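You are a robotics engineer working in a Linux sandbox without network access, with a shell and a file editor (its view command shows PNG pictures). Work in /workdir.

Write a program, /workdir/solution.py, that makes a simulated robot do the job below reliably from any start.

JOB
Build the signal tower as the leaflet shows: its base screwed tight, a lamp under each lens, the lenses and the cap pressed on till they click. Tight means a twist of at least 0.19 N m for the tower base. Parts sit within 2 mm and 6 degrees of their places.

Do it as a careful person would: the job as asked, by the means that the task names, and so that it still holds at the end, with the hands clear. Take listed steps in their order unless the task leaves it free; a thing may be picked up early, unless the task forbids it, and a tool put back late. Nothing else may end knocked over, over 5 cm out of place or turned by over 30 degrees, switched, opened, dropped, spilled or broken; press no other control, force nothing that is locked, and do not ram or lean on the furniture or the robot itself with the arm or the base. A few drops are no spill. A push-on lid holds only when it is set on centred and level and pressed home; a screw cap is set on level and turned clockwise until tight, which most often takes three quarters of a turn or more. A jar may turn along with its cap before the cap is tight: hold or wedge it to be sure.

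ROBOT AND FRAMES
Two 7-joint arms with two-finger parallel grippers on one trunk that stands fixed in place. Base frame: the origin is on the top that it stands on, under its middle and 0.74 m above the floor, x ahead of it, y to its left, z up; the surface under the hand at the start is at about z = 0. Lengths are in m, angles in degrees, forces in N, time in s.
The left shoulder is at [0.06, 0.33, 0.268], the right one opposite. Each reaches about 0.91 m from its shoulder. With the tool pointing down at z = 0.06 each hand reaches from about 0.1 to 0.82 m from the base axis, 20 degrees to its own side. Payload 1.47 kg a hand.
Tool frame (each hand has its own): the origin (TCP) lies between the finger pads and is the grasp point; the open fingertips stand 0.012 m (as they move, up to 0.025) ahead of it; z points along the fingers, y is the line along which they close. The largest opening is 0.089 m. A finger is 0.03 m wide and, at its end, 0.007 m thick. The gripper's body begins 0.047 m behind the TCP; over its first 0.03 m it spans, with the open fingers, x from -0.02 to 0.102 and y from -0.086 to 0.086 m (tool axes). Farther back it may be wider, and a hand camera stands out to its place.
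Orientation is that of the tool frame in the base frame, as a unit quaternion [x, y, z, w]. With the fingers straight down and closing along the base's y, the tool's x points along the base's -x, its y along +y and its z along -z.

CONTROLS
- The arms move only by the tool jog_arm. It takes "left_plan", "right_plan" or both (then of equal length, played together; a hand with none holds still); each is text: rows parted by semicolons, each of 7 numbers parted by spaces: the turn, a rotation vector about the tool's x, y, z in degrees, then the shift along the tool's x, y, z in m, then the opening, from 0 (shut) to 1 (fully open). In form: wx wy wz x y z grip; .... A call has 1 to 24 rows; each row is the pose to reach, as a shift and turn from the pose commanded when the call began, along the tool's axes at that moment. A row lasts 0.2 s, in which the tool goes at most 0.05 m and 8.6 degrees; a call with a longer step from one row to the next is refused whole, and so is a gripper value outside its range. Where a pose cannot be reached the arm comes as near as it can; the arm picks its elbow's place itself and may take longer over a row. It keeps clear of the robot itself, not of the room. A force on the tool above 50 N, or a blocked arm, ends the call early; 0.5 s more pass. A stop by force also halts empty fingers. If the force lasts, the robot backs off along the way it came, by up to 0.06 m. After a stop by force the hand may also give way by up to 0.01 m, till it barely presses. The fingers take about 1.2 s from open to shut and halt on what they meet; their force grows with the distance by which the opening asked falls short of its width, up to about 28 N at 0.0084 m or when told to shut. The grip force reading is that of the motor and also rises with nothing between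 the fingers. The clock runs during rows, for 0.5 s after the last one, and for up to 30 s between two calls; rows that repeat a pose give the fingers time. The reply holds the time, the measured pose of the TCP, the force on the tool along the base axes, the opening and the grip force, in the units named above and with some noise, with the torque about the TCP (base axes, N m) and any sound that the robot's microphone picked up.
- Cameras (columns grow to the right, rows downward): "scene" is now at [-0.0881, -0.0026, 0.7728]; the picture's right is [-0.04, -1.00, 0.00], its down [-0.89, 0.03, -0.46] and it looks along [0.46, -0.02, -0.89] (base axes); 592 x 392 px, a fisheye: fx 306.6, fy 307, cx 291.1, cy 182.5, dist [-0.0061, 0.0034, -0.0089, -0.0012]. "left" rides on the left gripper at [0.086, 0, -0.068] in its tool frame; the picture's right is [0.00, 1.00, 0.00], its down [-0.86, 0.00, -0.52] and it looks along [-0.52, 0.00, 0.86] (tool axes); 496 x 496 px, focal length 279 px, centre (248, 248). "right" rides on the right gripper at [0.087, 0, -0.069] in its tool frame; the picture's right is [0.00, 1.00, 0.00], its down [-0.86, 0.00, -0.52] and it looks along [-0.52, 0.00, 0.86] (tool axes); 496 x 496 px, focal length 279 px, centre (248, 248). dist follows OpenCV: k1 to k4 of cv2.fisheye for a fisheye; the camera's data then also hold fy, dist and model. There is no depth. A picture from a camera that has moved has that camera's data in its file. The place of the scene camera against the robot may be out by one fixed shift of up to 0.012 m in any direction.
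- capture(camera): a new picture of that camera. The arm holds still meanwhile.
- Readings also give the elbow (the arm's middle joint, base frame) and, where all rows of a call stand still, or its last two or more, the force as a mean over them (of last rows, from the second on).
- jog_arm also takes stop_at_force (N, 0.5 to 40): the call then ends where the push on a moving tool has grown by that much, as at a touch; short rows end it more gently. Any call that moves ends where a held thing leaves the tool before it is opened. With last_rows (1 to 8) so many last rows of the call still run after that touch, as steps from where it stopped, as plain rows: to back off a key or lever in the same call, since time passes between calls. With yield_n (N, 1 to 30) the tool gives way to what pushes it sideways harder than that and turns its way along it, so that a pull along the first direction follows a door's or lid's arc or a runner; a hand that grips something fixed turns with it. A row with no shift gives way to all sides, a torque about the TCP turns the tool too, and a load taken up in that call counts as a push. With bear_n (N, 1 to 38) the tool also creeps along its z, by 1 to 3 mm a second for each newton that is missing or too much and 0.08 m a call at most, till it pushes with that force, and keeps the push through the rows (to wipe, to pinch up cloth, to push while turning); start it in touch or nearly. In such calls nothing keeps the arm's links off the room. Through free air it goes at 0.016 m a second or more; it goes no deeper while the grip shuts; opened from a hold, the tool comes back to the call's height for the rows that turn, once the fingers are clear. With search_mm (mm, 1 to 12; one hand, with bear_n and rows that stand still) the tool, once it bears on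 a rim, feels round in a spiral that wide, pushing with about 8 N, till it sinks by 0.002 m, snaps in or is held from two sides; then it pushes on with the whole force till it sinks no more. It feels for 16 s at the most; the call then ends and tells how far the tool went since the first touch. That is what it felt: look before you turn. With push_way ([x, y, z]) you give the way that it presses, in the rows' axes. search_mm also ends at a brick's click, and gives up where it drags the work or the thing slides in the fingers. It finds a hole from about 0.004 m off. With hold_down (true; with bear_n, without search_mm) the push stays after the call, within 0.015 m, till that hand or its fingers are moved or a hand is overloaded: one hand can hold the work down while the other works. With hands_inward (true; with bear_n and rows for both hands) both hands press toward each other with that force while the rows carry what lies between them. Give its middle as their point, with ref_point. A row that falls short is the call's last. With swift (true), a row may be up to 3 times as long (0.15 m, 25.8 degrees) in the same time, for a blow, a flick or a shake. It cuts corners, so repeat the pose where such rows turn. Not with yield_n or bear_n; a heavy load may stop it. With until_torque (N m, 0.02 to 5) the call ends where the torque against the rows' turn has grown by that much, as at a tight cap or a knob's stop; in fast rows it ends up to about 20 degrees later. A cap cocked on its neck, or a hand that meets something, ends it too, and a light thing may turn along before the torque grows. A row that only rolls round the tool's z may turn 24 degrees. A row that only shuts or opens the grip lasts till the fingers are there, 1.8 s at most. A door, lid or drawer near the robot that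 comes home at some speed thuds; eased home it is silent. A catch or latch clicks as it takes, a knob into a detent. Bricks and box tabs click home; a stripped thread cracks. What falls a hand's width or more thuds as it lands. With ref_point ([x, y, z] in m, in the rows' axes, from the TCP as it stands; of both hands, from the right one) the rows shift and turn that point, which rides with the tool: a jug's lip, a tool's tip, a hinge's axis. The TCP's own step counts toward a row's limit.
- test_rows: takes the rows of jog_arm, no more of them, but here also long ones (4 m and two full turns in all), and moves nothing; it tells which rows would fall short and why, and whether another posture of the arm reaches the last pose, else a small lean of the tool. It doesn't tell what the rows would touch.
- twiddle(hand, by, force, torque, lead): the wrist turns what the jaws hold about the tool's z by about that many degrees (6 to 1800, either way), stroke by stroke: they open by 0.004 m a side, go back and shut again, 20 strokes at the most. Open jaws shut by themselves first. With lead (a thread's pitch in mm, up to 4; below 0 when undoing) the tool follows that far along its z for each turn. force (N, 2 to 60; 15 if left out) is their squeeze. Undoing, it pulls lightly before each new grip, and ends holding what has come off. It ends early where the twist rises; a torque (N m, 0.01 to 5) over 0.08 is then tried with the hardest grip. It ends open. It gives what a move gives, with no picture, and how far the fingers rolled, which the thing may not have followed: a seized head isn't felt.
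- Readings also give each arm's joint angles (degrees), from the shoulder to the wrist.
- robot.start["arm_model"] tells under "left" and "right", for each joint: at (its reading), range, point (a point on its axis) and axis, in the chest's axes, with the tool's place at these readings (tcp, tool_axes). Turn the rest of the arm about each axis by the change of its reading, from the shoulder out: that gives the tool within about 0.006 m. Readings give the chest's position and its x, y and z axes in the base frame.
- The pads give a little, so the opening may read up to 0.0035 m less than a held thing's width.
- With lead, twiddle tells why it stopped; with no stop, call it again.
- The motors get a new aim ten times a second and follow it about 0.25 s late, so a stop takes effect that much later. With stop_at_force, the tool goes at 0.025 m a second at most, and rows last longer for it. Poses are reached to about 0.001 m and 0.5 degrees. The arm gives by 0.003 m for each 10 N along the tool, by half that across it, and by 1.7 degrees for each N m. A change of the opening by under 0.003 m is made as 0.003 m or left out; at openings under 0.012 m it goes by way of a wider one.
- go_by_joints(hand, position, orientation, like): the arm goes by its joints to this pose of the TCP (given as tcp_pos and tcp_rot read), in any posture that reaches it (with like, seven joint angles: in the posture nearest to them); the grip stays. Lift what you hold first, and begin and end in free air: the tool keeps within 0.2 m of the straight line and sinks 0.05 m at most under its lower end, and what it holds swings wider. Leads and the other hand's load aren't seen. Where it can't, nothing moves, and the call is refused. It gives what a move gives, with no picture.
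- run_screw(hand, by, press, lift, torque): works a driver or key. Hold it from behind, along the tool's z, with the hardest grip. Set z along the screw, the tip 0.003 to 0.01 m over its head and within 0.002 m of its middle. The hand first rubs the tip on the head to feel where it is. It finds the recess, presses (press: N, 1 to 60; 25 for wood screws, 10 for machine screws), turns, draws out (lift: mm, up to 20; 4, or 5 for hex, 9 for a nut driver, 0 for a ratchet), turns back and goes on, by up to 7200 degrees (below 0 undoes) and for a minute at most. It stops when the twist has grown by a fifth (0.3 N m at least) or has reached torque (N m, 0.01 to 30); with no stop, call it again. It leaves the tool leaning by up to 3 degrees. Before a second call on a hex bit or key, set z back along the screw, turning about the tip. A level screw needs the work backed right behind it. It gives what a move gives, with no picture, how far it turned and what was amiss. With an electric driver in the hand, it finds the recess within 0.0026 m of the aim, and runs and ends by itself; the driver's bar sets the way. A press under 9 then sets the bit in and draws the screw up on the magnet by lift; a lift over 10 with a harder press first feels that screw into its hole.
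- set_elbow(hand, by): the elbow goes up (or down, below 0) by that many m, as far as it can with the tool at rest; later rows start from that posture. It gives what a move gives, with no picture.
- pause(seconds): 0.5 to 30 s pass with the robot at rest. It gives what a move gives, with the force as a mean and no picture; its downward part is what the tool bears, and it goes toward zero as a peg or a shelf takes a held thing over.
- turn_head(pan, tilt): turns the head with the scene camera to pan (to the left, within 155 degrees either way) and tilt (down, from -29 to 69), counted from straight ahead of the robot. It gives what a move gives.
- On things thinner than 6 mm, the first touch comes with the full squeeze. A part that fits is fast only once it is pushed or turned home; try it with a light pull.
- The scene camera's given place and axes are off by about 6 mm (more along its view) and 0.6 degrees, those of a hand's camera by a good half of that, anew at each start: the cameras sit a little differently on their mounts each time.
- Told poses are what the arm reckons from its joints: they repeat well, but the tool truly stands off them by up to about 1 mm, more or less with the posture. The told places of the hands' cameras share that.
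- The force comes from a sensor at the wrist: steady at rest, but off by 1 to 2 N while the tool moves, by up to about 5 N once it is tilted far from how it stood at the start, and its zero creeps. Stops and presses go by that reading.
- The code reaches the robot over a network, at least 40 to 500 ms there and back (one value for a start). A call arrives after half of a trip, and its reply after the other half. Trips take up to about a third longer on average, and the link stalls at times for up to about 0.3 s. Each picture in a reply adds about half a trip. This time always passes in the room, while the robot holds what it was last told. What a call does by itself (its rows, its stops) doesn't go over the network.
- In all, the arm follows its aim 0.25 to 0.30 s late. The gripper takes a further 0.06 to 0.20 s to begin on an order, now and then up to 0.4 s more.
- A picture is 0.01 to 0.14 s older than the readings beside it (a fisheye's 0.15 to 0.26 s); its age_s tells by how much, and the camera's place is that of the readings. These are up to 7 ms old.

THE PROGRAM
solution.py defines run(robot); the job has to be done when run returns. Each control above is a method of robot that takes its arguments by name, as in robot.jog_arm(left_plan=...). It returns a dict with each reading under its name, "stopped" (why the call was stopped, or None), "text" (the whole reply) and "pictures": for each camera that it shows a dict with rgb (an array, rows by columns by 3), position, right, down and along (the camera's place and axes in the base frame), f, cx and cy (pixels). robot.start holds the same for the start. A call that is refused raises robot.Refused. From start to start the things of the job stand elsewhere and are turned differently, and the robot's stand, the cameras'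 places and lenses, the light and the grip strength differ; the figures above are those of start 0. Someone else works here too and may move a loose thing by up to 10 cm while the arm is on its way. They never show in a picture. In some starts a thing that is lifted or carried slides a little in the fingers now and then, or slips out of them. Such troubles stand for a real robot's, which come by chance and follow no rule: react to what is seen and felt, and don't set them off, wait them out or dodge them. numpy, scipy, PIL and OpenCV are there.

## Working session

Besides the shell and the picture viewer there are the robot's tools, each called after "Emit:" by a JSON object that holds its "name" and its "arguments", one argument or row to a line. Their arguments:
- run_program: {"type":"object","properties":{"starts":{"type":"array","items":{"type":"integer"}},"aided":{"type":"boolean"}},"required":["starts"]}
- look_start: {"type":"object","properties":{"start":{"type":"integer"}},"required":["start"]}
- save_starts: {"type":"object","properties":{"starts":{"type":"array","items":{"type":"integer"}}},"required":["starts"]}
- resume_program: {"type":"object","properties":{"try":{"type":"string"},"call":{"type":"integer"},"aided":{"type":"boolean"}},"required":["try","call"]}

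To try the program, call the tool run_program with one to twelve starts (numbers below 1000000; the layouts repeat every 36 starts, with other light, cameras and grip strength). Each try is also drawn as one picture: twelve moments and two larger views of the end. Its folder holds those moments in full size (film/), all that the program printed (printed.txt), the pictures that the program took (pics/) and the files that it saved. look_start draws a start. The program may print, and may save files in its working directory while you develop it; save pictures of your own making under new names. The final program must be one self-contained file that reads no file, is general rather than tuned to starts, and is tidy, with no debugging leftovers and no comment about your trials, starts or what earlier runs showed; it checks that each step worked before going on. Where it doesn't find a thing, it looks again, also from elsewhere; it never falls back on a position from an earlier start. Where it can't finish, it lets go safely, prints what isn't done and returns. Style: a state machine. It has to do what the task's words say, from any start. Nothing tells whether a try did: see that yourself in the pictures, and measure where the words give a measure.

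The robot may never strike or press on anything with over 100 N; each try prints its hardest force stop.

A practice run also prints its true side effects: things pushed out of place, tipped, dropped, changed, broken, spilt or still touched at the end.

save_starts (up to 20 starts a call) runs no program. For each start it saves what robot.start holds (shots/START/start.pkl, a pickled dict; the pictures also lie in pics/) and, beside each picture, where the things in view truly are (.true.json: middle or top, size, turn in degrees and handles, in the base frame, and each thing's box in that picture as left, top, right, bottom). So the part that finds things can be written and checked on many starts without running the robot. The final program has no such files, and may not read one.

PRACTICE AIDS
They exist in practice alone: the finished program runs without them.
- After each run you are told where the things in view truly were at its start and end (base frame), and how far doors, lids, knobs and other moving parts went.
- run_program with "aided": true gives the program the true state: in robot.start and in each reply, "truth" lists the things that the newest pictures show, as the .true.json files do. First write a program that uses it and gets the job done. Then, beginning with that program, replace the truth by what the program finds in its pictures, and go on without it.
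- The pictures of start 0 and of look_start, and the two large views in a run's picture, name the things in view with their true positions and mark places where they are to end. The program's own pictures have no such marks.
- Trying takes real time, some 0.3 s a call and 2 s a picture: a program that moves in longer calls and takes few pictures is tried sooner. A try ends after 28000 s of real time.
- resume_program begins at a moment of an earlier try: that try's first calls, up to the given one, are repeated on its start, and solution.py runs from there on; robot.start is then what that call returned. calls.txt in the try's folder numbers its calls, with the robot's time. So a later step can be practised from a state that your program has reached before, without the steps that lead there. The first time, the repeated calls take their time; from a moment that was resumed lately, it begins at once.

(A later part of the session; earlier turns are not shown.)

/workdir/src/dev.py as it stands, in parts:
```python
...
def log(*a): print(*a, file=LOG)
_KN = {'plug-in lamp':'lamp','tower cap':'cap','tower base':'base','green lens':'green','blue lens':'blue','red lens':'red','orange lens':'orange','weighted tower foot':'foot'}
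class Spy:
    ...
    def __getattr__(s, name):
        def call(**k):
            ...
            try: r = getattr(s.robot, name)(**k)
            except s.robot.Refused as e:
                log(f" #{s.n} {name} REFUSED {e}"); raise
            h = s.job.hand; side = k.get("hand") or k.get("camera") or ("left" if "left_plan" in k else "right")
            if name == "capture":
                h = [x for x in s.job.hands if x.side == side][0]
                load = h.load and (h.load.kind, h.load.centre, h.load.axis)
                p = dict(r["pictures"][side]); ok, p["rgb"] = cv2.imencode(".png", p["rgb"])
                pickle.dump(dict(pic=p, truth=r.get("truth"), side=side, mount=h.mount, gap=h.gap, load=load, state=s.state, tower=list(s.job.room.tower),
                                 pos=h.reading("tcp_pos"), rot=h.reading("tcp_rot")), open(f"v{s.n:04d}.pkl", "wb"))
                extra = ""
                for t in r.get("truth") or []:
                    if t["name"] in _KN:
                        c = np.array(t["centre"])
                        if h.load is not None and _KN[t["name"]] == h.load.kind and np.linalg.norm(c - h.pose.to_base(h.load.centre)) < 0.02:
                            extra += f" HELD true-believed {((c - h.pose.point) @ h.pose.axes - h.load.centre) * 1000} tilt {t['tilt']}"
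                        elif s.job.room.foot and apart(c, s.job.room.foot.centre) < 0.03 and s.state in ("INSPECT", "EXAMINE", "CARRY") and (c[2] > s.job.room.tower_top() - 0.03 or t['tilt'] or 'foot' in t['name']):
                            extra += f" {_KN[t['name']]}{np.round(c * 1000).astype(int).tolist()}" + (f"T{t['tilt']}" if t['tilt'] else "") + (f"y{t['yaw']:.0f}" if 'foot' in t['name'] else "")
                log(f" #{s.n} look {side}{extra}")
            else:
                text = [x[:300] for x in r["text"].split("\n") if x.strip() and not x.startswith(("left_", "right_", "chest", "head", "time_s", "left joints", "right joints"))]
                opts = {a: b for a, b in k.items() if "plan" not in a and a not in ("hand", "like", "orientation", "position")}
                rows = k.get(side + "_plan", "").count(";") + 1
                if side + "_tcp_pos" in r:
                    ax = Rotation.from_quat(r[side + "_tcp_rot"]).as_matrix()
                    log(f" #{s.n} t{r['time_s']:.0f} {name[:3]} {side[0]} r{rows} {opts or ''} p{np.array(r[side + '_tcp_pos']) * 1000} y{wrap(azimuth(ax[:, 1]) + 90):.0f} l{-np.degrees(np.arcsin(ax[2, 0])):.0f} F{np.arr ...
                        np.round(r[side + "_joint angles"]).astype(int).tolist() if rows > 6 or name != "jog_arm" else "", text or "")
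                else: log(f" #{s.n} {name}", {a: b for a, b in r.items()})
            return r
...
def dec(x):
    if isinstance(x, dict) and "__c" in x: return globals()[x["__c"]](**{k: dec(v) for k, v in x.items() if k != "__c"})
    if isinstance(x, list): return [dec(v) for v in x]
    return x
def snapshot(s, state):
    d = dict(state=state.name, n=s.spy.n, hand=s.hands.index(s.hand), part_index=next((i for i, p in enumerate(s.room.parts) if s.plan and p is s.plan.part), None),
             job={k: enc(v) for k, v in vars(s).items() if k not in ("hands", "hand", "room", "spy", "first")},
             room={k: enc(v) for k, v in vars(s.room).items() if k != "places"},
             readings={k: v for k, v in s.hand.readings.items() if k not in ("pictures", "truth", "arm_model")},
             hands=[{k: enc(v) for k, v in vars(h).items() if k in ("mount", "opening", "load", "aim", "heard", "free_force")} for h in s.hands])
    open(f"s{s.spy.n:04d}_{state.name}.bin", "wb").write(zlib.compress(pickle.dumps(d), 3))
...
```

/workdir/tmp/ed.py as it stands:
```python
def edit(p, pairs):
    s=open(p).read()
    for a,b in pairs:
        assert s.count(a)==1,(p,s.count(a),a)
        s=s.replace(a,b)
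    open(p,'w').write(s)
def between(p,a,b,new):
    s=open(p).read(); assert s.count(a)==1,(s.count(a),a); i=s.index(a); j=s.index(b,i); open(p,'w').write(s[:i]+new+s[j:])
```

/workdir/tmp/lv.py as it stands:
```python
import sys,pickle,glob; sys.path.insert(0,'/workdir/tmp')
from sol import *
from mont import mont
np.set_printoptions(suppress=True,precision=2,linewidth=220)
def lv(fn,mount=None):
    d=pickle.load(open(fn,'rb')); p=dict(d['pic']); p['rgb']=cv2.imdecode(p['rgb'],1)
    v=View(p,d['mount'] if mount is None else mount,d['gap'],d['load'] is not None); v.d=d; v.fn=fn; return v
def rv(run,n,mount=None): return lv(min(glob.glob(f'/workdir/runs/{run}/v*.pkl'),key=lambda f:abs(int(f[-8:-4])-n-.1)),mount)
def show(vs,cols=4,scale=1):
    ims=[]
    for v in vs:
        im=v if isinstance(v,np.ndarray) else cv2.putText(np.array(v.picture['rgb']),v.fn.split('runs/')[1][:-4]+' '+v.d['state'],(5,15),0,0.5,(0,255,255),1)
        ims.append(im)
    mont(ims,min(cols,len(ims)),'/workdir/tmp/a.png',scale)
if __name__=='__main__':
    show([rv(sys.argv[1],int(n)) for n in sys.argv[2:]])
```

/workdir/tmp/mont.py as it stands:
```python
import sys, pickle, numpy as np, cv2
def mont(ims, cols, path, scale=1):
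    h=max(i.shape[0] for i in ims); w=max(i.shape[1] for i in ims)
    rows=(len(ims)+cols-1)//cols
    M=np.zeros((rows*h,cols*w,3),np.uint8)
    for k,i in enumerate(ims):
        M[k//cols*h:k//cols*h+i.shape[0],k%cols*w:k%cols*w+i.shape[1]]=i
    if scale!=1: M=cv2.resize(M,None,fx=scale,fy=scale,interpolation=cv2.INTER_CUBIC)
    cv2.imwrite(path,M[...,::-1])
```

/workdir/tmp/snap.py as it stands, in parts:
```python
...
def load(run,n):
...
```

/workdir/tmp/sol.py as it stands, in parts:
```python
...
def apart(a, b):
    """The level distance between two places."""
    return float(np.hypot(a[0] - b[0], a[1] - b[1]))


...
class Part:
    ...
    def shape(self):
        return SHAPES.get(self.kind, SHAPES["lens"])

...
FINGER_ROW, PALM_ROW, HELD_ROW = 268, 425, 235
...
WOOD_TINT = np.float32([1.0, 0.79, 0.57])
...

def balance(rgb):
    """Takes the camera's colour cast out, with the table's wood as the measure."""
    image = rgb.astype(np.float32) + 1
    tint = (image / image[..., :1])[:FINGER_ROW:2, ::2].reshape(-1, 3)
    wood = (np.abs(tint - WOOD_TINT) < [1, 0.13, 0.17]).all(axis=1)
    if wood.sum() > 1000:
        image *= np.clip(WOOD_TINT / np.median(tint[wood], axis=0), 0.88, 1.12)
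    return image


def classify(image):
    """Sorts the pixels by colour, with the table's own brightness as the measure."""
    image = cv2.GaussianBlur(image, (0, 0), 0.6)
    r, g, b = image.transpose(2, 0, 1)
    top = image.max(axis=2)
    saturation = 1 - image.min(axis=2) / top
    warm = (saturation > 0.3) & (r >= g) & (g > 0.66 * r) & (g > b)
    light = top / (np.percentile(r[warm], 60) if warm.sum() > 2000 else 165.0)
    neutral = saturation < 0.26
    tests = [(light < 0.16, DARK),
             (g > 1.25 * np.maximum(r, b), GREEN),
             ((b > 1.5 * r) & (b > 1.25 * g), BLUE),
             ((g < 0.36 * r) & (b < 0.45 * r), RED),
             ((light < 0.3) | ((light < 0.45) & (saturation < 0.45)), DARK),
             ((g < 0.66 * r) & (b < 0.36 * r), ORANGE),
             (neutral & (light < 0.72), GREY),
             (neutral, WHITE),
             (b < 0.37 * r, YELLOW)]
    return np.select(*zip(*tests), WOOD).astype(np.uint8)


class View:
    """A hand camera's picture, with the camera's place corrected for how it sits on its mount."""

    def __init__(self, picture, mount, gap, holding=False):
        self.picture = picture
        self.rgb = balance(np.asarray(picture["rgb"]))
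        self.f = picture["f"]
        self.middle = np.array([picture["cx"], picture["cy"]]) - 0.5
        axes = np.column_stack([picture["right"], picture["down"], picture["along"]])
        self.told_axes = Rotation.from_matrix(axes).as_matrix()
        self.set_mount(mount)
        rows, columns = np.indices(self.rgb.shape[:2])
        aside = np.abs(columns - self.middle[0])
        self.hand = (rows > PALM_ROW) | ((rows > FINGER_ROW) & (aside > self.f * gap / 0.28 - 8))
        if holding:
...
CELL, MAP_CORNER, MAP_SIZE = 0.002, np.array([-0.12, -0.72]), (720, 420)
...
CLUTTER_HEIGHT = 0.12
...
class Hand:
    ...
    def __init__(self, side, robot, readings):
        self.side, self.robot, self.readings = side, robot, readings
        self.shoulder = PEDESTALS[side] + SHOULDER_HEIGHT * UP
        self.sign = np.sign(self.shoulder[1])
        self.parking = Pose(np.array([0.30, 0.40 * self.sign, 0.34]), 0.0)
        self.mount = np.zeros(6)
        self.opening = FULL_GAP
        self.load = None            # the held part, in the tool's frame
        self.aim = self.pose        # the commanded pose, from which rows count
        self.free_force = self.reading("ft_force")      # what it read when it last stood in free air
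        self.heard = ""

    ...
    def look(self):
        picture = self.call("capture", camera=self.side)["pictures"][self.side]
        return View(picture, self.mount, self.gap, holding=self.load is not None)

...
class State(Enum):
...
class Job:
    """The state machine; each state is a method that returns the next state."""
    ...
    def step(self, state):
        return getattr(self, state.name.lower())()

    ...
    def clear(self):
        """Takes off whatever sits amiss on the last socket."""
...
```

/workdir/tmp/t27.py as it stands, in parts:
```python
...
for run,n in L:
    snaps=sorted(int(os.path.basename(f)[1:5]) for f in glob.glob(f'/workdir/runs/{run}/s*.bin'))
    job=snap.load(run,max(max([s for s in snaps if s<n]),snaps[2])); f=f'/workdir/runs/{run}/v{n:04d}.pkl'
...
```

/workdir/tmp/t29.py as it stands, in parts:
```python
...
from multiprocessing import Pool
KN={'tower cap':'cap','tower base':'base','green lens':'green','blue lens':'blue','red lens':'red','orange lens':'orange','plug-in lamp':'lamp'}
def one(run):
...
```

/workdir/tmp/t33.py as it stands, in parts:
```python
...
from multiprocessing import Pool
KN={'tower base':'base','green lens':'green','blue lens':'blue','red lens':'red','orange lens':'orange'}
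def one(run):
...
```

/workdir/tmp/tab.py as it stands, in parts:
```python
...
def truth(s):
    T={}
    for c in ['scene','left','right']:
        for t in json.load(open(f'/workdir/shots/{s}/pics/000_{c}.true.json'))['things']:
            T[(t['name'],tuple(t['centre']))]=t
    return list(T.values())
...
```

```bash
cd /workdir; cat src/room.py; cat tmp/snap.py; ls runs/*/v*.pkl | wc -l; df -h . | tail -1
```

```text
# ---------------------------------------------------------------------------- the room

CELL, MAP_CORNER, MAP_SIZE = 0.002, np.array([-0.12, -0.72]), (720, 420)
LEAFLET_WIDTH, LEAFLET_DEPTH, LEAFLET_HEIGHT = 0.42, 0.193, 0.265
CLUTTER_HEIGHT = 0.12
MARGINS = {0.003: 100.0, 0.008: 20.0, 0.016: 6.0, 0.028: 2.0}       # what it costs to come this near


def cells(points):
    """The map's column and row under each point."""
    return (np.asarray(points)[..., :2] - MAP_CORNER) / CELL


def lookup(grid, points):
    columns, rows = np.moveaxis(np.round(cells(points)).astype(int), -1, 0)
    return grid[rows.clip(0, MAP_SIZE[0] - 1), columns.clip(0, MAP_SIZE[1] - 1)]


def footprint(points):
    mask = np.zeros(MAP_SIZE, np.uint8)
    fill_hull(mask, cells(points), 1)
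    return mask > 0


class Room:
    """What is known of the table: the foot, the tower on it, the loose parts and all else."""

    def __init__(self):
        self.foot = None
        self.tower = []
        self.parts = []
        rows, columns = np.indices(MAP_SIZE)
        self.places = np.dstack([columns * CELL + MAP_CORNER[0], rows * CELL + MAP_CORNER[1], 0 * rows])
        self.sorts = np.full(MAP_SIZE, UNSEEN, np.uint8)
        self.leaflet = None
        self.yellow = np.zeros(MAP_SIZE, np.uint8)
        self.slant = np.full(MAP_SIZE, 1.2)         # how far from straight down each cell was seen
        self.trays = np.zeros(MAP_SIZE, np.float32)
        self.fixed_heights = np.zeros(MAP_SIZE, np.float32)

    def on_tower(self, kinds):
        """The last of these parts, where it sits once all of them are built on the foot."""
        socket = BASE_SEAT + SPIGOT
        for kind in kinds:
            height = SHAPES.get(kind, SHAPES["lens"]).height
            bottom = socket - (SOCKET_DEPTH if kind == "lamp" else SPIGOT)
            if kind != "lamp":
                socket = bottom + height
        return Part(kinds[-1], self.foot.centre + (bottom + height / 2) * UP)

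    def tower_top(self):
        return self.on_tower(self.tower).top[2] if self.tower else STUD_TOP

    def ground(self, point):
        """The height of what a part at this place stands on."""
        if self.foot and lookup(footprint(self.foot.plate(wider=0.006)), point):
            return PLATE_TOP
        return TRAY_FLOOR if lookup(self.trays, point) else 0.0

    def fixtures(self):
        """The outlines of the things that aren't loose parts."""
        outlines = [column((0, 0), TRUNK_RADIUS, 0.25)]
        outlines += [column(pedestal, PEDESTAL_RADIUS, 0.25) for pedestal in PEDESTALS.values()]
        if self.foot:
            outlines.append(column(self.foot.centre, 0.028 if self.tower else 0.012, self.tower_top()))
        if self.leaflet is not None:
            outlines.append(self.leaflet)
        return outlines

    def chart(self, views):
        """Enters the leaflet and other big things that these views show."""
        places = self.places.reshape(-1, 3)
        for view in views:
            shown = view.shows(places) & (np.linalg.norm(places - view.origin, axis=1) < 1.6 * view.origin[2])
            sorts = np.where(shown, view.sample(view.sorts, places), UNSEEN).reshape(MAP_SIZE)
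            news = (self.sorts == UNSEEN) | np.isin(sorts, (WOOD, YELLOW))
            self.sorts[news] = sorts[news]
        self.fixed_heights[:] = 0
        self.chart_leaflet()
        odd = ~np.isin(self.sorts, (WOOD, YELLOW, UNSEEN)) & (self.fixed_heights == 0)
        odd &= ~np.isin(self.sorts, (DARK, GREY)) & (self.places[..., 0] > 0.15)
        odd = cv2.morphologyEx(np.uint8(odd), cv2.MORPH_CLOSE, disc(0.006 / CELL))
        self.fixed_heights[cv2.morphologyEx(odd, cv2.MORPH_OPEN, disc(0.035 / CELL)) > 0] = CLUTTER_HEIGHT
        self.fixed_heights[footprint(column((0, 0), TRUNK_RADIUS, 0))] = 0.8
        for pedestal in PEDESTALS.values():
            self.fixed_heights[footprint(column(pedestal, PEDESTAL_RADIUS, 0))] = 0.35

    def chart_trays(self, view):
        """Enters the trays' floors and rims, going by the steepest view of each cell."""
        places = (self.places + TRAY_RIM / 2 * UP).reshape(-1, 3)
        slant = np.hypot(*(places - view.origin).T[:2]).reshape(MAP_SIZE) / view.origin[2]
        doubtful = (view.sorts == WOOD) & (view.paleness < 0.48)        # sheen or shadow
        sorts = view.sample(np.where(doubtful, UNSEEN, view.sorts), places).reshape(MAP_SIZE)
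        news = (np.isin(sorts, (WOOD, YELLOW)) & view.shows(places).reshape(MAP_SIZE)
                & (slant < np.maximum(self.slant, 0.45)))
        self.yellow[news], self.slant[news] = sorts[news] == YELLOW, slant[news]
        yellow = cv2.morphologyEx(self.yellow, cv2.MORPH_OPEN, disc(1))
        trays = np.zeros(MAP_SIZE, np.uint8)
        for contour in cv2.findContours(yellow, cv2.RETR_EXTERNAL, cv2.CHAIN_APPROX_SIMPLE)[0]:
            if cv2.contourArea(contour) * CELL ** 2 > 0.008:
                middle, sides, angle = cv2.minAreaRect(contour)
                sides = [min(TRAY_SIDES, key=lambda known: abs(known - side * CELL)) / CELL for side in sides]
                fill_hull(trays, cv2.boxPoints((middle, sides, angle)), 1)
        self.trays = np.float32(np.where(cv2.erode(trays, disc(0.008 / CELL)), TRAY_FLOOR, TRAY_RIM * trays))

    def chart_leaflet(self):
        """The leaflet leans back from a long white edge ahead of the robot."""
        width, band = int(LEAFLET_WIDTH / CELL), 10
        whiteness = np.float32(self.sorts == WHITE) - np.isin(self.sorts, (WOOD, YELLOW))
        pattern = np.float32(np.hstack([-np.ones((width, band)), np.ones((width, band))]))
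        _, score, _, (col, row) = cv2.minMaxLoc(cv2.matchTemplate(whiteness, pattern, cv2.TM_CCORR))
        if score < 0.2 * pattern.size:
            return
        corner = self.places[row, col + band] - [0.004, 0.012, 0]
        self.leaflet = corner + np.array([[t * LEAFLET_DEPTH, y, t * top] for t in np.linspace(0, 1, 8)
                                          for y in np.linspace(0, LEAFLET_WIDTH + 0.024, 12)
                                          for top in (0, LEAFLET_HEIGHT)])
        under = footprint(self.leaflet)
        rise = (self.places[..., 0] - corner[0]) * LEAFLET_HEIGHT / LEAFLET_DEPTH
        self.fixed_heights[under] = np.maximum(rise[under], 0.015)

    def note(self, view):
        """Takes in what a view shows of the trays, the foot and the loose parts; returns the parts seen."""
        self.chart_trays(view)
        self.foot = find_foot(view) or self.foot
        seen = [part for part in find_parts(view, self.fixtures(), self.foot)
                if part.upright or not any(old.upright and part.overlaps(old) for old in self.parts)]
        kept = []
        for old in self.parts:
            same = [part for part in seen if part.overlaps(old)]
            if same and same[0].family == old.family == "socket":
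                same[0].identify(same[0].wall + old.wall)
            face = rings(old.top if old.upright else old.centre, 0.3 * old.shape.radius, 0.7 * old.shape.radius)
            gone = view.shows(face).all() and view.share((WOOD, YELLOW), face) > 0.9
            if not same and not gone:
                kept.append(old)
        for part in seen:
            top = self.ground(part.centre) + 2 * part.half_height
            part.centre = view.locate(view.project(part.top), top) - part.half_height * UP
        self.parts = kept + seen
        return seen

    def forget(self, part):
        self.parts = [other for other in self.parts if apart(other.centre, part.centre) > part.shape.radius]

    def heights(self, without=None, tower=True):
        """The height of what stands on each cell of the map."""
        heights = np.maximum(self.fixed_heights, self.trays)
        things = [(part.outline(), part.top[2] + 0.003) for part in self.parts if part is not without]
        if self.foot:
            things.append((self.foot.plate(), PLATE_TOP))
            things.append((column(self.foot.centre, 0.033, 0), BASE_SEAT))
            if tower:
                things.append((column(self.foot.centre, 0.026, 0), self.tower_top()))
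        for outline, top in things:
            under = footprint(outline)
            heights[under] = np.maximum(heights[under], top)
        if without:
            under = footprint(without.outline())
            heights[under] = np.minimum(heights[under], self.ground(without.centre))
        return heights


class Clearance:
    """Tells how near points come to the things on a map of heights."""

    def __init__(self, heights):
        self.widened = {margin: cv2.dilate(heights, disc(margin / CELL)) for margin in MARGINS}

    def depth(self, points, margin):
        """How far the points would have to rise to keep this distance from all things."""
        return float((lookup(self.widened[margin], points) - points[:, 2]).max())

    def cost(self, points):
        depths = {margin: max(self.depth(points, margin), 0.0) for margin in MARGINS}
        return (sum(MARGINS[margin] * min(depth / 0.004, 1.0) for margin, depth in depths.items())
                + 2000 * depths[min(MARGINS)])
import pickle,zlib,glob,numpy as np,sol
from sol import *
def dec(x):
    if isinstance(x, dict) and "__c" in x: return getattr(sol,x["__c"])(**{k: dec(v) for k, v in x.items() if k != "__c"})
    if isinstance(x, list): return [dec(v) for v in x]
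    return x
class R:
    class Refused(Exception): pass
def load(run,n):
    f=sorted(glob.glob(f'/workdir/runs/{run}/s{n:04d}_*.bin'))[0]
    d=pickle.loads(zlib.decompress(open(f,'rb').read())); r=R(); r.start=d['readings']; job=Job(r)
    vars(job).update({k: dec(v) for k, v in d["job"].items()}); vars(job.room).update({k: dec(v) for k, v in d["room"].items()})
    for h, e in zip(job.hands, d["hands"]): vars(h).update({k: dec(v) for k, v in e.items()})
    job.hand=job.hands[d['hand']]
    if d["part_index"] is not None: job.part = job.room.parts[d["part_index"]]
    if job.plan:
        if d["part_index"] is not None: job.plan.part = job.part
        for plan in [job.plan] + job.failed_plans: plan.hand = job.hands[plan.hand == "right"]
    return job
def mapimg(job,pts=None,box=(0.1,0.55,-0.05,0.55),k=3):
    h=job.room.heights(); im=np.uint8(np.clip(np.sqrt(h/0.12),0,1)*255); im=cv2.cvtColor(im,cv2.COLOR_GRAY2BGR)
    if pts is not None:
        for c in np.round(cells(pts)).astype(int): im[c[1],c[0]]=(0,0,255)
    a=cells([box[0],box[2]]).astype(int); b=cells([box[1],box[3]]).astype(int)
    im=im[a[1]:b[1],a[0]:b[0]].transpose(1,0,2)[::-1,::-1]
    return cv2.resize(im,None,fx=k,fy=k,interpolation=cv2.INTER_NEAREST)
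7661
/dev/vda        252G   14G   68G  17% /
```

```bash
cd /workdir && export OMP_NUM_THREADS=1 && cp -r src tmp/src_ctx7 && cp tmp/sol.py tmp/sol_old.py && cat > tmp/e1.py <<'E'
from ed import *
between('src/vision.py','def balance(rgb):','def classify(image):','''def wood_tint(rgb):
    """The ratio of red, green and blue on the table's wood, which tells the camera's colour cast."""
    pixels = rgb[:FINGER_ROW:2, ::2].reshape(-1, 3).astype(np.float32)
    pixels = pixels[(pixels[:, 0] > 50) & (pixels.max(axis=1) < 254)]
    tints, tint = pixels / pixels[:, :1], WOOD_TINT
    for spread in (0.26, 0.13, 0.13, 0.13):
        wood = (np.abs(tints - tint) < spread).all(axis=1)
        if wood.sum() > 1000:
            tint = np.median(tints[wood], axis=0)
    return tint


''')
edit('src/vision.py',[('''    """A hand camera's picture, with the camera's place corrected for how it sits on its mount."""

    def __init__(self, picture, mount, gap, holding=False):
        self.picture = picture
        self.rgb = balance(np.asarray(picture["rgb"]))
''','''    """A hand camera's picture, corrected for the camera's colour cast and for how it sits on its mount."""

    def __init__(self, picture, tint, mount, gap, holding=False):
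        self.picture = picture
        self.rgb = (picture["rgb"].astype(np.float32) + 1) * np.float32(WOOD_TINT / tint)
'''),
('''    neutral = saturation < 0.26
''','''    neutral = saturation < np.where(b > r, 0.4, 0.26)
''')])
edit('src/motion.py',[('''        return View(picture, self.mount, self.gap, holding=self.load is not None)''',
'''        self.tints.append(wood_tint(picture["rgb"]))
        return View(picture, np.median(self.tints, axis=0), self.mount, self.gap, holding=self.load is not None)'''),
('''        self.mount = np.zeros(6)
''','''        self.mount = np.zeros(6)
        self.tints = []             # of the wood in its camera's pictures
''')])
edit('src/dev.py',[('("mount", "opening",','("tints", "mount", "opening",'),('side=side, mount=h.mount,','side=side, tints=list(h.tints), mount=h.mount,')])
E
cat tmp/ed.py; PYTHONPATH=tmp python3 tmp/e1.py && ./build.sh dev && cat src/motion.py | sed -n 1,90p
```

```text
def edit(p, pairs):
    s=open(p).read()
    for a,b in pairs:
        assert s.count(a)==1,(p,s.count(a),a)
        s=s.replace(a,b)
    open(p,'w').write(s)
def between(p,a,b,new):
    s=open(p).read(); assert s.count(a)==1,(s.count(a),a); i=s.index(a); j=s.index(b,i); open(p,'w').write(s[:i]+new+s[j:])
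1892 solution.py


# ---------------------------------------------------------------------------- the hands

FULL_GAP, SHOULDER_HEIGHT, WRIST_LENGTH = 0.0888, 0.268, 0.247
NEAREST_WRIST, FARTHEST_WRIST, TRUNK_ROOM, WIDEST_TURN = 0.212, 0.60, 0.12, 130
ROW_SHIFT, ROW_TURN, ROWS_A_CALL = 0.03, 8.0, 24
SIDE_GIVE, PUSH_STEP = 0.00035, 0.0012       # m for each N from the side; m down
MOST_DRIFT = 0.004
PARK_POSTURE = [35, -40, -20, 135, -12, 80, 20]

# A finger's back, from its pad and its tip; the camera's housing, in the tool's x and z.
FINGER_PROFILE = ((0, 0), (0.007, 0), (0.010, 0.010), (0.013, 0.020), (0.018, 0.040), (0.030, 0.048), (0.045, 0.056))
CAMERA_PROFILE = ((0.10, -0.066), (0.11, -0.088), (0.095, -0.098), (0.06, -0.11))


class Trouble(Exception):
    """A move or a check went wrong; the message says what."""


@dataclass(frozen=True, eq=False)
class Pose:
    """A pose of the tool: its camera lies toward the azimuth turn, and it leans to that side."""
    point: np.ndarray
    turn: float
    lean: float = 0.0
    roll: float = 0.0

    @property
    def axes(self):
        return Rotation.from_euler("ZYX", [self.turn, self.lean, self.roll + 180], degrees=True).as_matrix()

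    @property
    def wrist(self):
        return self.to_base([0, 0, -WRIST_LENGTH])

    def to_base(self, local):
        return self.point + np.asarray(local) @ self.axes.T

    def shifted(self, shift):
        return replace(self, point=self.point + shift)

    def at_height(self, z):
        return replace(self, point=np.r_[self.point[:2], z])

    def toward(self, other, share):
        return Pose(*(a + share * (b - a) for a, b in zip(astuple(self), astuple(other))))

    def wound_like(self, turn):
        """The same pose, with its turn counted within half a turn of this one."""
        return replace(self, turn=turn + wrap(self.turn - turn))

    def with_point(self, local, point):
        """This pose, shifted so that a point of the tool's frame comes to the given point."""
        return self.shifted(point - self.to_base(local))

    def holds(self, part):
        """The part in the tool's frame."""
        return part.moved((part.centre - self.point) @ self.axes, part.axis @ self.axes)

    def carries(self, load):
        """A part given in the tool's frame, in the base frame."""
        return load.moved(self.to_base(load.centre), self.axes @ load.axis)


def line(start, end, shift=ROW_SHIFT, turn=ROW_TURN):
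    """Evenly spaced poses after start, up to end."""
    swing = np.linalg.norm(np.subtract(astuple(end)[1:], astuple(start)[1:]))
    count = int(max(np.linalg.norm(end.point - start.point) / shift, swing / turn)) + 1
    return [start.toward(end, share) for share in np.arange(1, count + 1) / count]


def tip_reach(gap):
    """How far the fingertips stand ahead of the TCP at this opening."""
    return float(np.interp(gap, [0, 0.018, 0.036, 0.05, 0.0707, 0.0888],
                           [0.0245, 0.0254, 0.0245, 0.0231, 0.0186, 0.012]))


def hand_points(*gaps):
    """Points on the hand's surface in the tool's frame, with the fingers at each of these openings."""
    points = [(x, side * (gap / 2 + out), tip_reach(gap) - back) for gap in gaps for side in (1, -1)
              for x in np.linspace(-0.015, 0.015, 5) for out, back in FINGER_PROFILE]
    points += [(x, y, -0.047) for x in np.linspace(-0.02, 0.104, 7) for y in np.linspace(-0.045, 0.045, 5)]
    points += [(x, y, z) for x, z in CAMERA_PROFILE for y in (-0.015, 0.015)]
    points += [(-0.056, y, z) for y in (-0.02, 0.02) for z in (-0.085, -0.12)]
    wrist = [circle(np.array([0, 0, z]), 0.05 if z > -0.19 else 0.06, count=12) for z in np.arange(-0.08, -0.31, -0.04)]
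    return np.vstack([points] + wrist)


class Hand:
```

```bash
cd /workdir && sed -n 136,262p src/motion.py; sed -n 70,101p src/dev.py; cat tmp/ev.sh
```

```text
        return stopped

    def jog(self, poses, **options):
        """Goes through these poses; returns why it was stopped, or None."""
        for first in range(0, len(poses), ROWS_A_CALL):
            part, axes = poses[first:first + ROWS_A_CALL], self.aim.axes
            rows = [np.r_[Rotation.from_matrix(axes.T @ pose.axes).as_rotvec(degrees=True),
                          (pose.point - self.aim.point) @ axes, self.opening / FULL_GAP] for pose in part]
            plan = ";".join(" ".join(f"{value:.6f}" for value in row) for row in rows)
            stopped = self.call("jog_arm", **{f"{self.side}_plan": plan}, **options)["stopped"]
            self.aim = self.pose if stopped else part[-1]
            if stopped:
                return stopped
        return None

    def way_to(self, pose, shift=ROW_SHIFT):
        return line(self.unwound(self.aim), self.unwound(pose), shift)

    def follow(self, poses):
        """Goes through these poses in free air and checks that it has arrived."""
        goal = poses[-1]
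        for _ in range(3):
            stopped = self.jog(poses + [goal] * 2)
            if stopped:
                raise Trouble(f"the {self.side} arm was stopped: {stopped.partition(';')[0]}")
            here = self.pose.wound_like(goal.turn)
            if max(np.linalg.norm(here.point - goal.point), np.linalg.norm(here.wrist - goal.wrist) / 2) < 0.0018:
                self.aim, self.free_force = goal.toward(here, 0.25), self.reading("ft_force")
                return
            self.aim = here
            poses = self.way_to(goal)
        raise Trouble(f"the {self.side} arm fell short")

    def move(self, pose):
        self.follow(self.way_to(pose))

    def rise(self, height):
        self.move(self.aim.shifted(height * UP))

    def feel(self, z, force=3.0, pace=0.0008):
        """Goes gently down to this height; tells whether it met something on the way."""
        goal = self.aim.at_height(z)
        if not self.jog(self.way_to(goal, pace), stop_at_force=force):
            return False
        self.aim = goal.at_height(self.pose.point[2])
        return True

    def push(self, z, force):
        """Pushes down with this force, to this height at most, and eases off again.

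        It goes step by step and gives way to the side, so a chamfer can guide it and the tower isn't levered.
        """
        start = self.aim.point
        for _ in range(40):
            felt = self.reading("ft_force") - self.free_force
            if felt[2] > force or self.pose.point[2] < z + 0.001 or apart(self.aim.point, start) > MOST_DRIFT:
                break
            if self.jog([self.aim.shifted(np.r_[SIDE_GIVE * felt[:2], -PUSH_STEP])] * 3):
                break
        self.ease()

    def ease(self):
        """Takes the load off the arm by commanding the place where the tool really is."""
        goal = replace(self.aim, point=self.pose.point)
        self.jog(self.way_to(goal, 0.002) + [goal] * 2)

    def set_opening(self, opening):
        self.opening = opening
        self.jog([self.aim])

    def load_width(self):
        return self.load.width([0, 1, 0])

    def has_load(self):
        """Whether the fingers stand as wide as the part that they should hold."""
        return self.load is not None and -0.004 < self.gap - self.load_width() < 0.0012

    def points(self):
        """Points on the hand and on what it holds, in the tool's frame."""
        points = hand_points(self.gap)
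        return points if self.load is None else np.vstack([points, self.load.outline()])

    def outward(self, pose):
        """The turn at which the wrist's last joint is in the middle of its range."""
        return azimuth(pose.wrist - self.shoulder)

    def unwound(self, pose):
        return pose.wound_like(self.outward(pose))

    def strain(self, pose):
        """A cost that grows as the pose nears the limits of the arm."""
        reach = np.linalg.norm(pose.wrist - self.shoulder)
        turn = abs(wrap(pose.turn - self.outward(pose)))
        straight_wrist = max(-pose.lean - 15, 0) * max(np.cos(np.radians(turn)) + 0.45, 0)
        from_trunk = np.linalg.norm(np.linspace(self.shoulder[:2], pose.wrist[:2], 12), axis=1).min()
        return ((turn / 70) ** 2 + 10 * max(turn - WIDEST_TURN, 0) + straight_wrist
                + 40 * max(-self.sign * pose.point[1], 0) + 1000 * max(TRUNK_ROOM - from_trunk, 0)
                + 4000 * max(NEAREST_WRIST - reach, 0) + 4000 * max(reach - FARTHEST_WRIST, 0))

    def travel(self, goal, clearance):
        """Goes to the goal, up and over whatever stands in the way; it stays above what stands there."""
        points = self.points()
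        goal = goal.shifted(np.clip(clearance.depth(goal.to_base(points), min(MARGINS)), 0, 0.2) * UP)
        start, goal = self.unwound(self.aim), self.unwound(goal)
        way = [start] + line(start, goal, ROW_SHIFT / 2, ROW_TURN / 2)
        needed = []
        for pose in way:
            clear = clearance.depth(pose.to_base(points), 0.016) + 0.015
            room = np.sqrt(max(NEAREST_WRIST ** 2 - apart(pose.wrist, self.shoulder) ** 2, 0))
            folded = room + SHOULDER_HEIGHT - pose.wrist[2] if room else 0
            needed.append(pose.point[2] + max(clear, folded, 0))
        needed = ndimage.maximum_filter1d(np.minimum(needed, 0.42), 3)
        heights = np.minimum(np.maximum.accumulate(needed), np.maximum.accumulate(needed[::-1])[::-1])
        corners = [pose.at_height(z) for pose, z in zip(way, heights)]
        corners = [start] + corners[:-1:2] + [corners[-1], goal]
        self.follow([pose for a, b in zip(corners, corners[1:]) for pose in line(a, b, 1.5 * ROW_SHIFT, 8.4)])

    def reset_posture(self):
        """Goes to the parking place by its joints, which also brings the elbow up and out."""
        start = self.unwound(self.aim)
        lifted = start.shifted(0.04 * UP)
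        high = replace(start, point=np.array([min(start.point[0], 0.38), start.point[1], 0.36]))
        self.jog(line(start, lifted) + line(lifted, high))
        self.drive("go_by_joints", position=self.parking.point.tolist(), like=PARK_POSTURE,
                   orientation=Rotation.from_matrix(self.parking.axes).as_quat().tolist())
        if s.first: state, s.first = s.first, None
        if state.name not in ("CHOOSE", "PREPARE"): snapshot(s, state)
        s.spy.state = state.name
        log(f"== {state.name} {s.wanted if len(s.room.tower) < 10 else ''} #{s.spy.n}")
        t = time.process_time()
        try: nxt = Job.step(s, state)
        except Trouble as e:
            log("!! TROUBLE", e); print(f"#{s.spy.n} {state.name} {len(s.room.tower)}: {str(e)[:150]}"); raise
        if state.name in ("SURVEY", "SEARCH") or (state.name == "APPROACH" and nxt.name != "GRIP"):
            log("   parts", [(p.kind, np.round(p.centre * 1000).astype(int).tolist(), "U" if p.upright else f"L{azimuth(p.axis):.0f}" if p.lying else "I", round(float(p.quality), 2)) for p in s.room.parts])
        if state.name == "SURVEY":
            cv2.imwrite("map.png", np.uint8(np.clip(np.sqrt(s.room.heights() / 0.2), 0, 1) * 255).T[::-1, ::-1]); cv2.imwrite("map_sorts.png", (s.room.sorts * 28).T[::-1, ::-1])
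        if state.name == "CALIBRATE": log("   mounts", [np.r_[h.mount[:3] * 1000, np.degrees(h.mount[3:]) * 10] for h in s.hands])
        if state.name == "APPROACH": log("   part", s.plan.part.kind, s.plan.part.centre * 1000, s.plan.part.axis, f"cost {s.plan.cost:.0f} lean {s.plan.grasp.lean} down {s.plan.set_down_lean} ->", nxt.name)
        if state.name == "CARRY": log("   axis", s.room.foot.centre * 1000)
        if state.name == "INSPECT": log("   found", LAST and (LAST[-1] and (LAST[-1].kind, LAST[-1].centre * 1000)), "axis", s.room.foot.centre * 1000, "->", nxt.name)
        if time.process_time() - t > 3: log("   cpu", round(time.process_time() - t, 1))
        return nxt
def run(robot):
    spy = Spy(robot)
    if SNAP: d = pickle.loads(zlib.decompress(base64.b64decode(SNAP))); spy.start = d["readings"]
    job = spy.job = DevJob(spy); job.spy = spy
    if SNAP:
        vars(job).update({k: dec(v) for k, v in d["job"].items()}); vars(job.room).update({k: dec(v) for k, v in d["room"].items()})
        for h, e in zip(job.hands, d["hands"]): vars(h).update({k: dec(v) for k, v in e.items()})
        job.hand, job.first, spy.n = job.hands[d["hand"]], State[d["state"]], d["n"]
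        if d["part_index"] is not None: job.plan.part = job.room.parts[d["part_index"]]
        for plan in [job.plan] * bool(job.plan) + job.failed_plans: plan.hand = job.hands[plan.hand == "right"]
        if "experiment" in globals() and not experiment(job): return
    try: job.run()
    except Exception: traceback.print_exc(); log(traceback.format_exc())
    print("calls", spy.n, "time", job.hand.readings["time_s"])
#!/bin/bash
# ev.sh run : key events
for r in "$@"; do echo "=== $r"; grep -E "HELD|TROUBLE|heard|Traceback|Error|REFUSED|out of reach|== (RECOVER|SEARCH|EXAMINE|PUT_DOWN|TURN_OVER|FINISH)|slip|slid|left the|leant|MEND" /workdir/runs/$r/log.txt | sed -E 's/ jog (.) r[0-9]+ .*(F\[[^]]*\]).*(heard[^]]*)\]/ \1 \2 \3/; s/look (left|right).*HELD true-believed ([^]]*\] tilt [0-9]+).*/\1 HELD \2/; s/  +/ /g' | cut -c1-${W:-140}; done
```

```bash
cd /workdir && export OMP_NUM_THREADS=1 && python3 - <<'E'
import re
s=open('tmp/lv.py').read()
s=s.replace("""    v=View(p,d['mount'] if mount is None else mount,d['gap'],d['load'] is not None)""","""    v=View(p,run_tint(fn,d,p),d['mount'] if mount is None else mount,d['gap'],d['load'] is not None)""")
s=s.replace("def lv(fn","""TINTS={}
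def run_tint(fn,d,p):
    if 'tints' in d: return np.median(d['tints']+[wood_tint(p['rgb'])],axis=0)
    key=(fn.rsplit('/',1)[0],d['side'])
    if key not in TINTS:
        ds=[pickle.load(open(f,'rb')) for f in sorted(glob.glob(key[0]+'/v*.pkl'))[:16]]
        TINTS[key]=np.median([wood_tint(cv2.imdecode(e['pic']['rgb'],1)) for e in ds+[d] if e['side']==d['side']],axis=0)
    return TINTS[key]
def lv(fn""")
open('tmp/lv.py','w').write(s)
E
cat > tmp/replay.py <<'E'
"""replay.py DEGRADE RUN... : perception states re-run on recorded pictures"""
import sys,pickle,glob,os,time; sys.path.insert(0,'/workdir/tmp')
import sol, snap, cv2, numpy as np
from sol import *
np.set_printoptions(suppress=True,precision=1,linewidth=220)
KN={'plug-in lamp':'lamp','tower cap':'cap','tower base':'base','green lens':'green','blue lens':'blue','red lens':'red','orange lens':'orange','weighted tower foot':'foot'}
rng=np.random.default_rng(0)
def degrade(rgb,spec):
    im=rgb.astype(np.float32)
    for s in spec.split('+'):
        k,*v=s.split(':'); v=[float(x) for x in v]
        if k=='gain': im=im*np.float32(v)
        if k=='blur': im=cv2.GaussianBlur(im,(0,0),v[0])
        if k=='noise': im=im+rng.normal(0,v[0],im.shape[:2])[...,None]+rng.normal(0,v[0]*.4,im.shape)
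        if k=='gamma': im=255*(np.clip(im,0,255)/255)**v[0]
        if k=='sat': g=im.mean(2,keepdims=True); im=g+(im-g)*v[0]
    return np.clip(np.round(im),0,255).astype(np.uint8)
class Out(Exception): pass
def replay(run,spec):
    views=sorted(glob.glob(f'/workdir/runs/{run}/v*.pkl')); snaps=sorted(glob.glob(f'/workdir/runs/{run}/s*.bin'))
    tints={'left':[],'right':[]}; notes=[]; stats={}
    for i,f in enumerate(snaps[:-1]):
        n=int(os.path.basename(f)[1:5]); state=os.path.basename(f)[6:-4]; n2=int(os.path.basename(snaps[i+1])[1:5]); nxt0=os.path.basename(snaps[i+1])[6:-4]
        if state not in ('SURVEY','CALIBRATE','APPROACH','CARRY','INSPECT'): continue
        import zlib
        d=pickle.loads(zlib.decompress(open(f,'rb').read())); r=snap.R(); r.start=d['readings']; job=Job(r)
        vars(job).update({k: snap.dec(v) for k, v in d["job"].items()}); vars(job.room).update({k: snap.dec(v) for k, v in d["room"].items()})
        for h, e in zip(job.hands, d["hands"]): vars(h).update({k: snap.dec(v) for k, v in e.items()})
        job.hand=job.hands[d['hand']]
        if d["part_index"] is not None: job.plan.part = job.room.parts[d["part_index"]]
        for plan in [job.plan]*bool(job.plan) + job.failed_plans: plan.hand = job.hands[plan.hand == "right"]
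        queue=[v for v in views if n<int(v[-8:-4])<=n2]; truth={}
        for h in job.hands:
            h.tints=tints[h.side]
            h.travel=lambda *a:None
            def call(control,h=h,**k):
                if not queue: raise Out()
                e=pickle.load(open(queue.pop(0),'rb')); p=dict(e['pic']); p['rgb']=degrade(cv2.imdecode(p['rgb'],1),spec)
                h.readings.update({e['side']+'_finger_gap':e['gap'],e['side']+'_tcp_pos':e['pos'],e['side']+'_tcp_rot':e['rot']})
                for t in e['truth'] or []:
                    if t['name'] in KN:
                        c=np.array(t['centre']); key=[k for k in truth if np.linalg.norm(truth[k][1]-c)<0.004 and truth[k][0]==KN[t['name']]]
                        truth[key[0] if key else len(truth)]=(KN[t['name']],c)
                return {'pictures':{h.side:p}}
            h.call=call
        if state=='APPROACH':
            plan=job.plan; pg=job.plan_grasp
            job.plan_grasp=lambda part: replace(plan,part=part,set_down_lean=None if part.upright else -60)
        job.best_pose=lambda poses,*a: poses[0]
        tower=len(job.room.tower); LAST.clear()
        try: nxt=job.step(State[state]).name
        except Out: nxt='OUT'
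        except Trouble as e: nxt='TROUBLE '+str(e)
        T=list(truth.values())
        def err(p): return min([np.linalg.norm(c-p.centre) for k,c in T if k==p.kind] or [9])
        if state=='SURVEY':
            for k,c in T:
                if k!='foot' and not any(apart(c,p.centre)<0.015 and p.kind in (k,'lens') for p in job.room.parts): notes.append(f'survey miss {k}{c*1000}')
            if job.room.leaflet is None: notes.append('no leaflet')
            if (job.room.fixed_heights==CLUTTER_HEIGHT).sum()>0: notes.append(f'clutter {(job.room.fixed_heights==CLUTTER_HEIGHT).sum()}')
            stats['tray']=[(job.room.trays>0).sum()*CELL**2*1000]
        if state in('SURVEY','APPROACH'):
            old=[snap.dec(p) for p in d['room']['parts']]
            for p in job.room.parts:
                if not any(apart(c,p.centre)<0.015 and (k==p.kind or p.kind=='lens') for k,c in T) and not any(apart(o.centre,p.centre)<0.015 and o.kind==p.kind for o in old): notes.append(f'{state[:3]}#{n} phantom {p.kind}{p.centre*1000}{"U" if p.upright else "L"}')
        if state=='APPROACH' and nxt=='GRIP':
            stats.setdefault('part',[]).append(err(job.plan.part)*1000)
            if job.plan.part.upright and job.plan.set_down_lean is not None and not any(s.endswith('SET_DOWN.bin') for s in snaps[i:i+3]): notes.append(f'#{n} propped')
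        if state=='CARRY' and nxt=='SEAT': stats.setdefault('axis',[]).append(min([apart(c,job.room.foot.centre) for k,c in T if k=='foot'] or [0])*1000)
        if state=='INSPECT' and LAST and LAST[-1]: stats.setdefault('top',[]).append(err(LAST[-1])*1000); stats.setdefault('q',[]).append(-LAST[-1].quality)
        same=nxt==nxt0 or (nxt=='CHOOSE' and nxt0 in('APPROACH','FINISH','SEARCH','MEND'))
        if not same or queue or (state=='INSPECT' and nxt=='CHOOSE' and len(job.room.tower)!=tower+1): notes.append(f'{state}#{n} {job.wanted if len(job.room.tower)<10 else ""} ->{nxt} (was {nxt0}) left {len(queue)}')
        if state=='CALIBRATE' and nxt0=='RECOVER': break
    print(run[4:],' '.join(f'{k} {max(v):.2f}' for k,v in stats.items()),'|','; '.join(notes),flush=True)
LAST=[]; _t=sol.triangulate
def tri(*a): LAST.append(_t(*a)); return LAST[-1]
sol.triangulate=tri
if __name__=='__main__':
    for run in sys.argv[2:]: replay(run,sys.argv[1])
E
cd tmp && (time python3 replay.py none 048_start{95,84,85,86,87,88} > r1.txt 2>&1 & python3 replay.py none 048_start{89,90,91,92,93,94} > r2.txt 2>&1; wait); cat r1.txt r2.txt
```

```text
start95 tray 72.92 | clutter 7753; CALIBRATE#21 base ->CHOOSE (was RECOVER) left 0
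start84 tray 72.92 part 1.83 axis 1.92 top 2.05 q -0.93 | clutter 9617
start85 tray 72.94 part 2.21 axis 1.64 top 1.90 q -0.93 | clutter 9048; SUR#4 phantom lamp[198.3  51.4  16. ]U
start86 tray 72.93 part 2.14 axis 2.16 top 2.38 q -0.90 | clutter 9458
start87 tray 72.93 part 2.10 axis 2.21 top 2.42 q -0.89 | clutter 9722
start88 tray 72.93 part 1.84 axis 2.60 top 2.34 q -0.83 | clutter 9713; SUR#4 phantom lamp[465.7 192.    9. ]L; SUR#4 phantom lamp[465.7 121.6   9. ]L; SUR#4 phantom lamp[465.8 135.8   9. ]L; APP#165 phantom cap[ 214.8 -101.2   10. ]L; APP#313 phantom lamp[  81.3 -207.4    9. ]L
start89 tray 72.93 part 2.16 axis 2.08 top 1.87 q -0.97 | clutter 9325; APP#44 phantom lamp[149.1 382.2   9. ]L
start90 tray 72.93 part 2.17 axis 1.54 top 1.52 q -0.93 | clutter 9829
start91 tray 72.93 part 3.39 axis 2.10 top 2.22 q -0.82 | clutter 9612
start92 tray 72.93 part 2.45 axis 2.62 top 2.18 q -0.83 | clutter 9421; SUR#4 phantom lamp[271.9   3.8  16. ]U
start93 tray 72.93 part 1.37 axis 1.07 top 1.62 q -0.93 | clutter 9047
start94 tray 72.93 part 1.68 axis 1.65 top 1.48 q -0.92 | survey miss lamp[389. 331.   9.]; clutter 8419; SUR#4 phantom lamp[390. 346.   9.]L
real	3m29.299s
user	3m23.225s
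sys	0m2.268s
```

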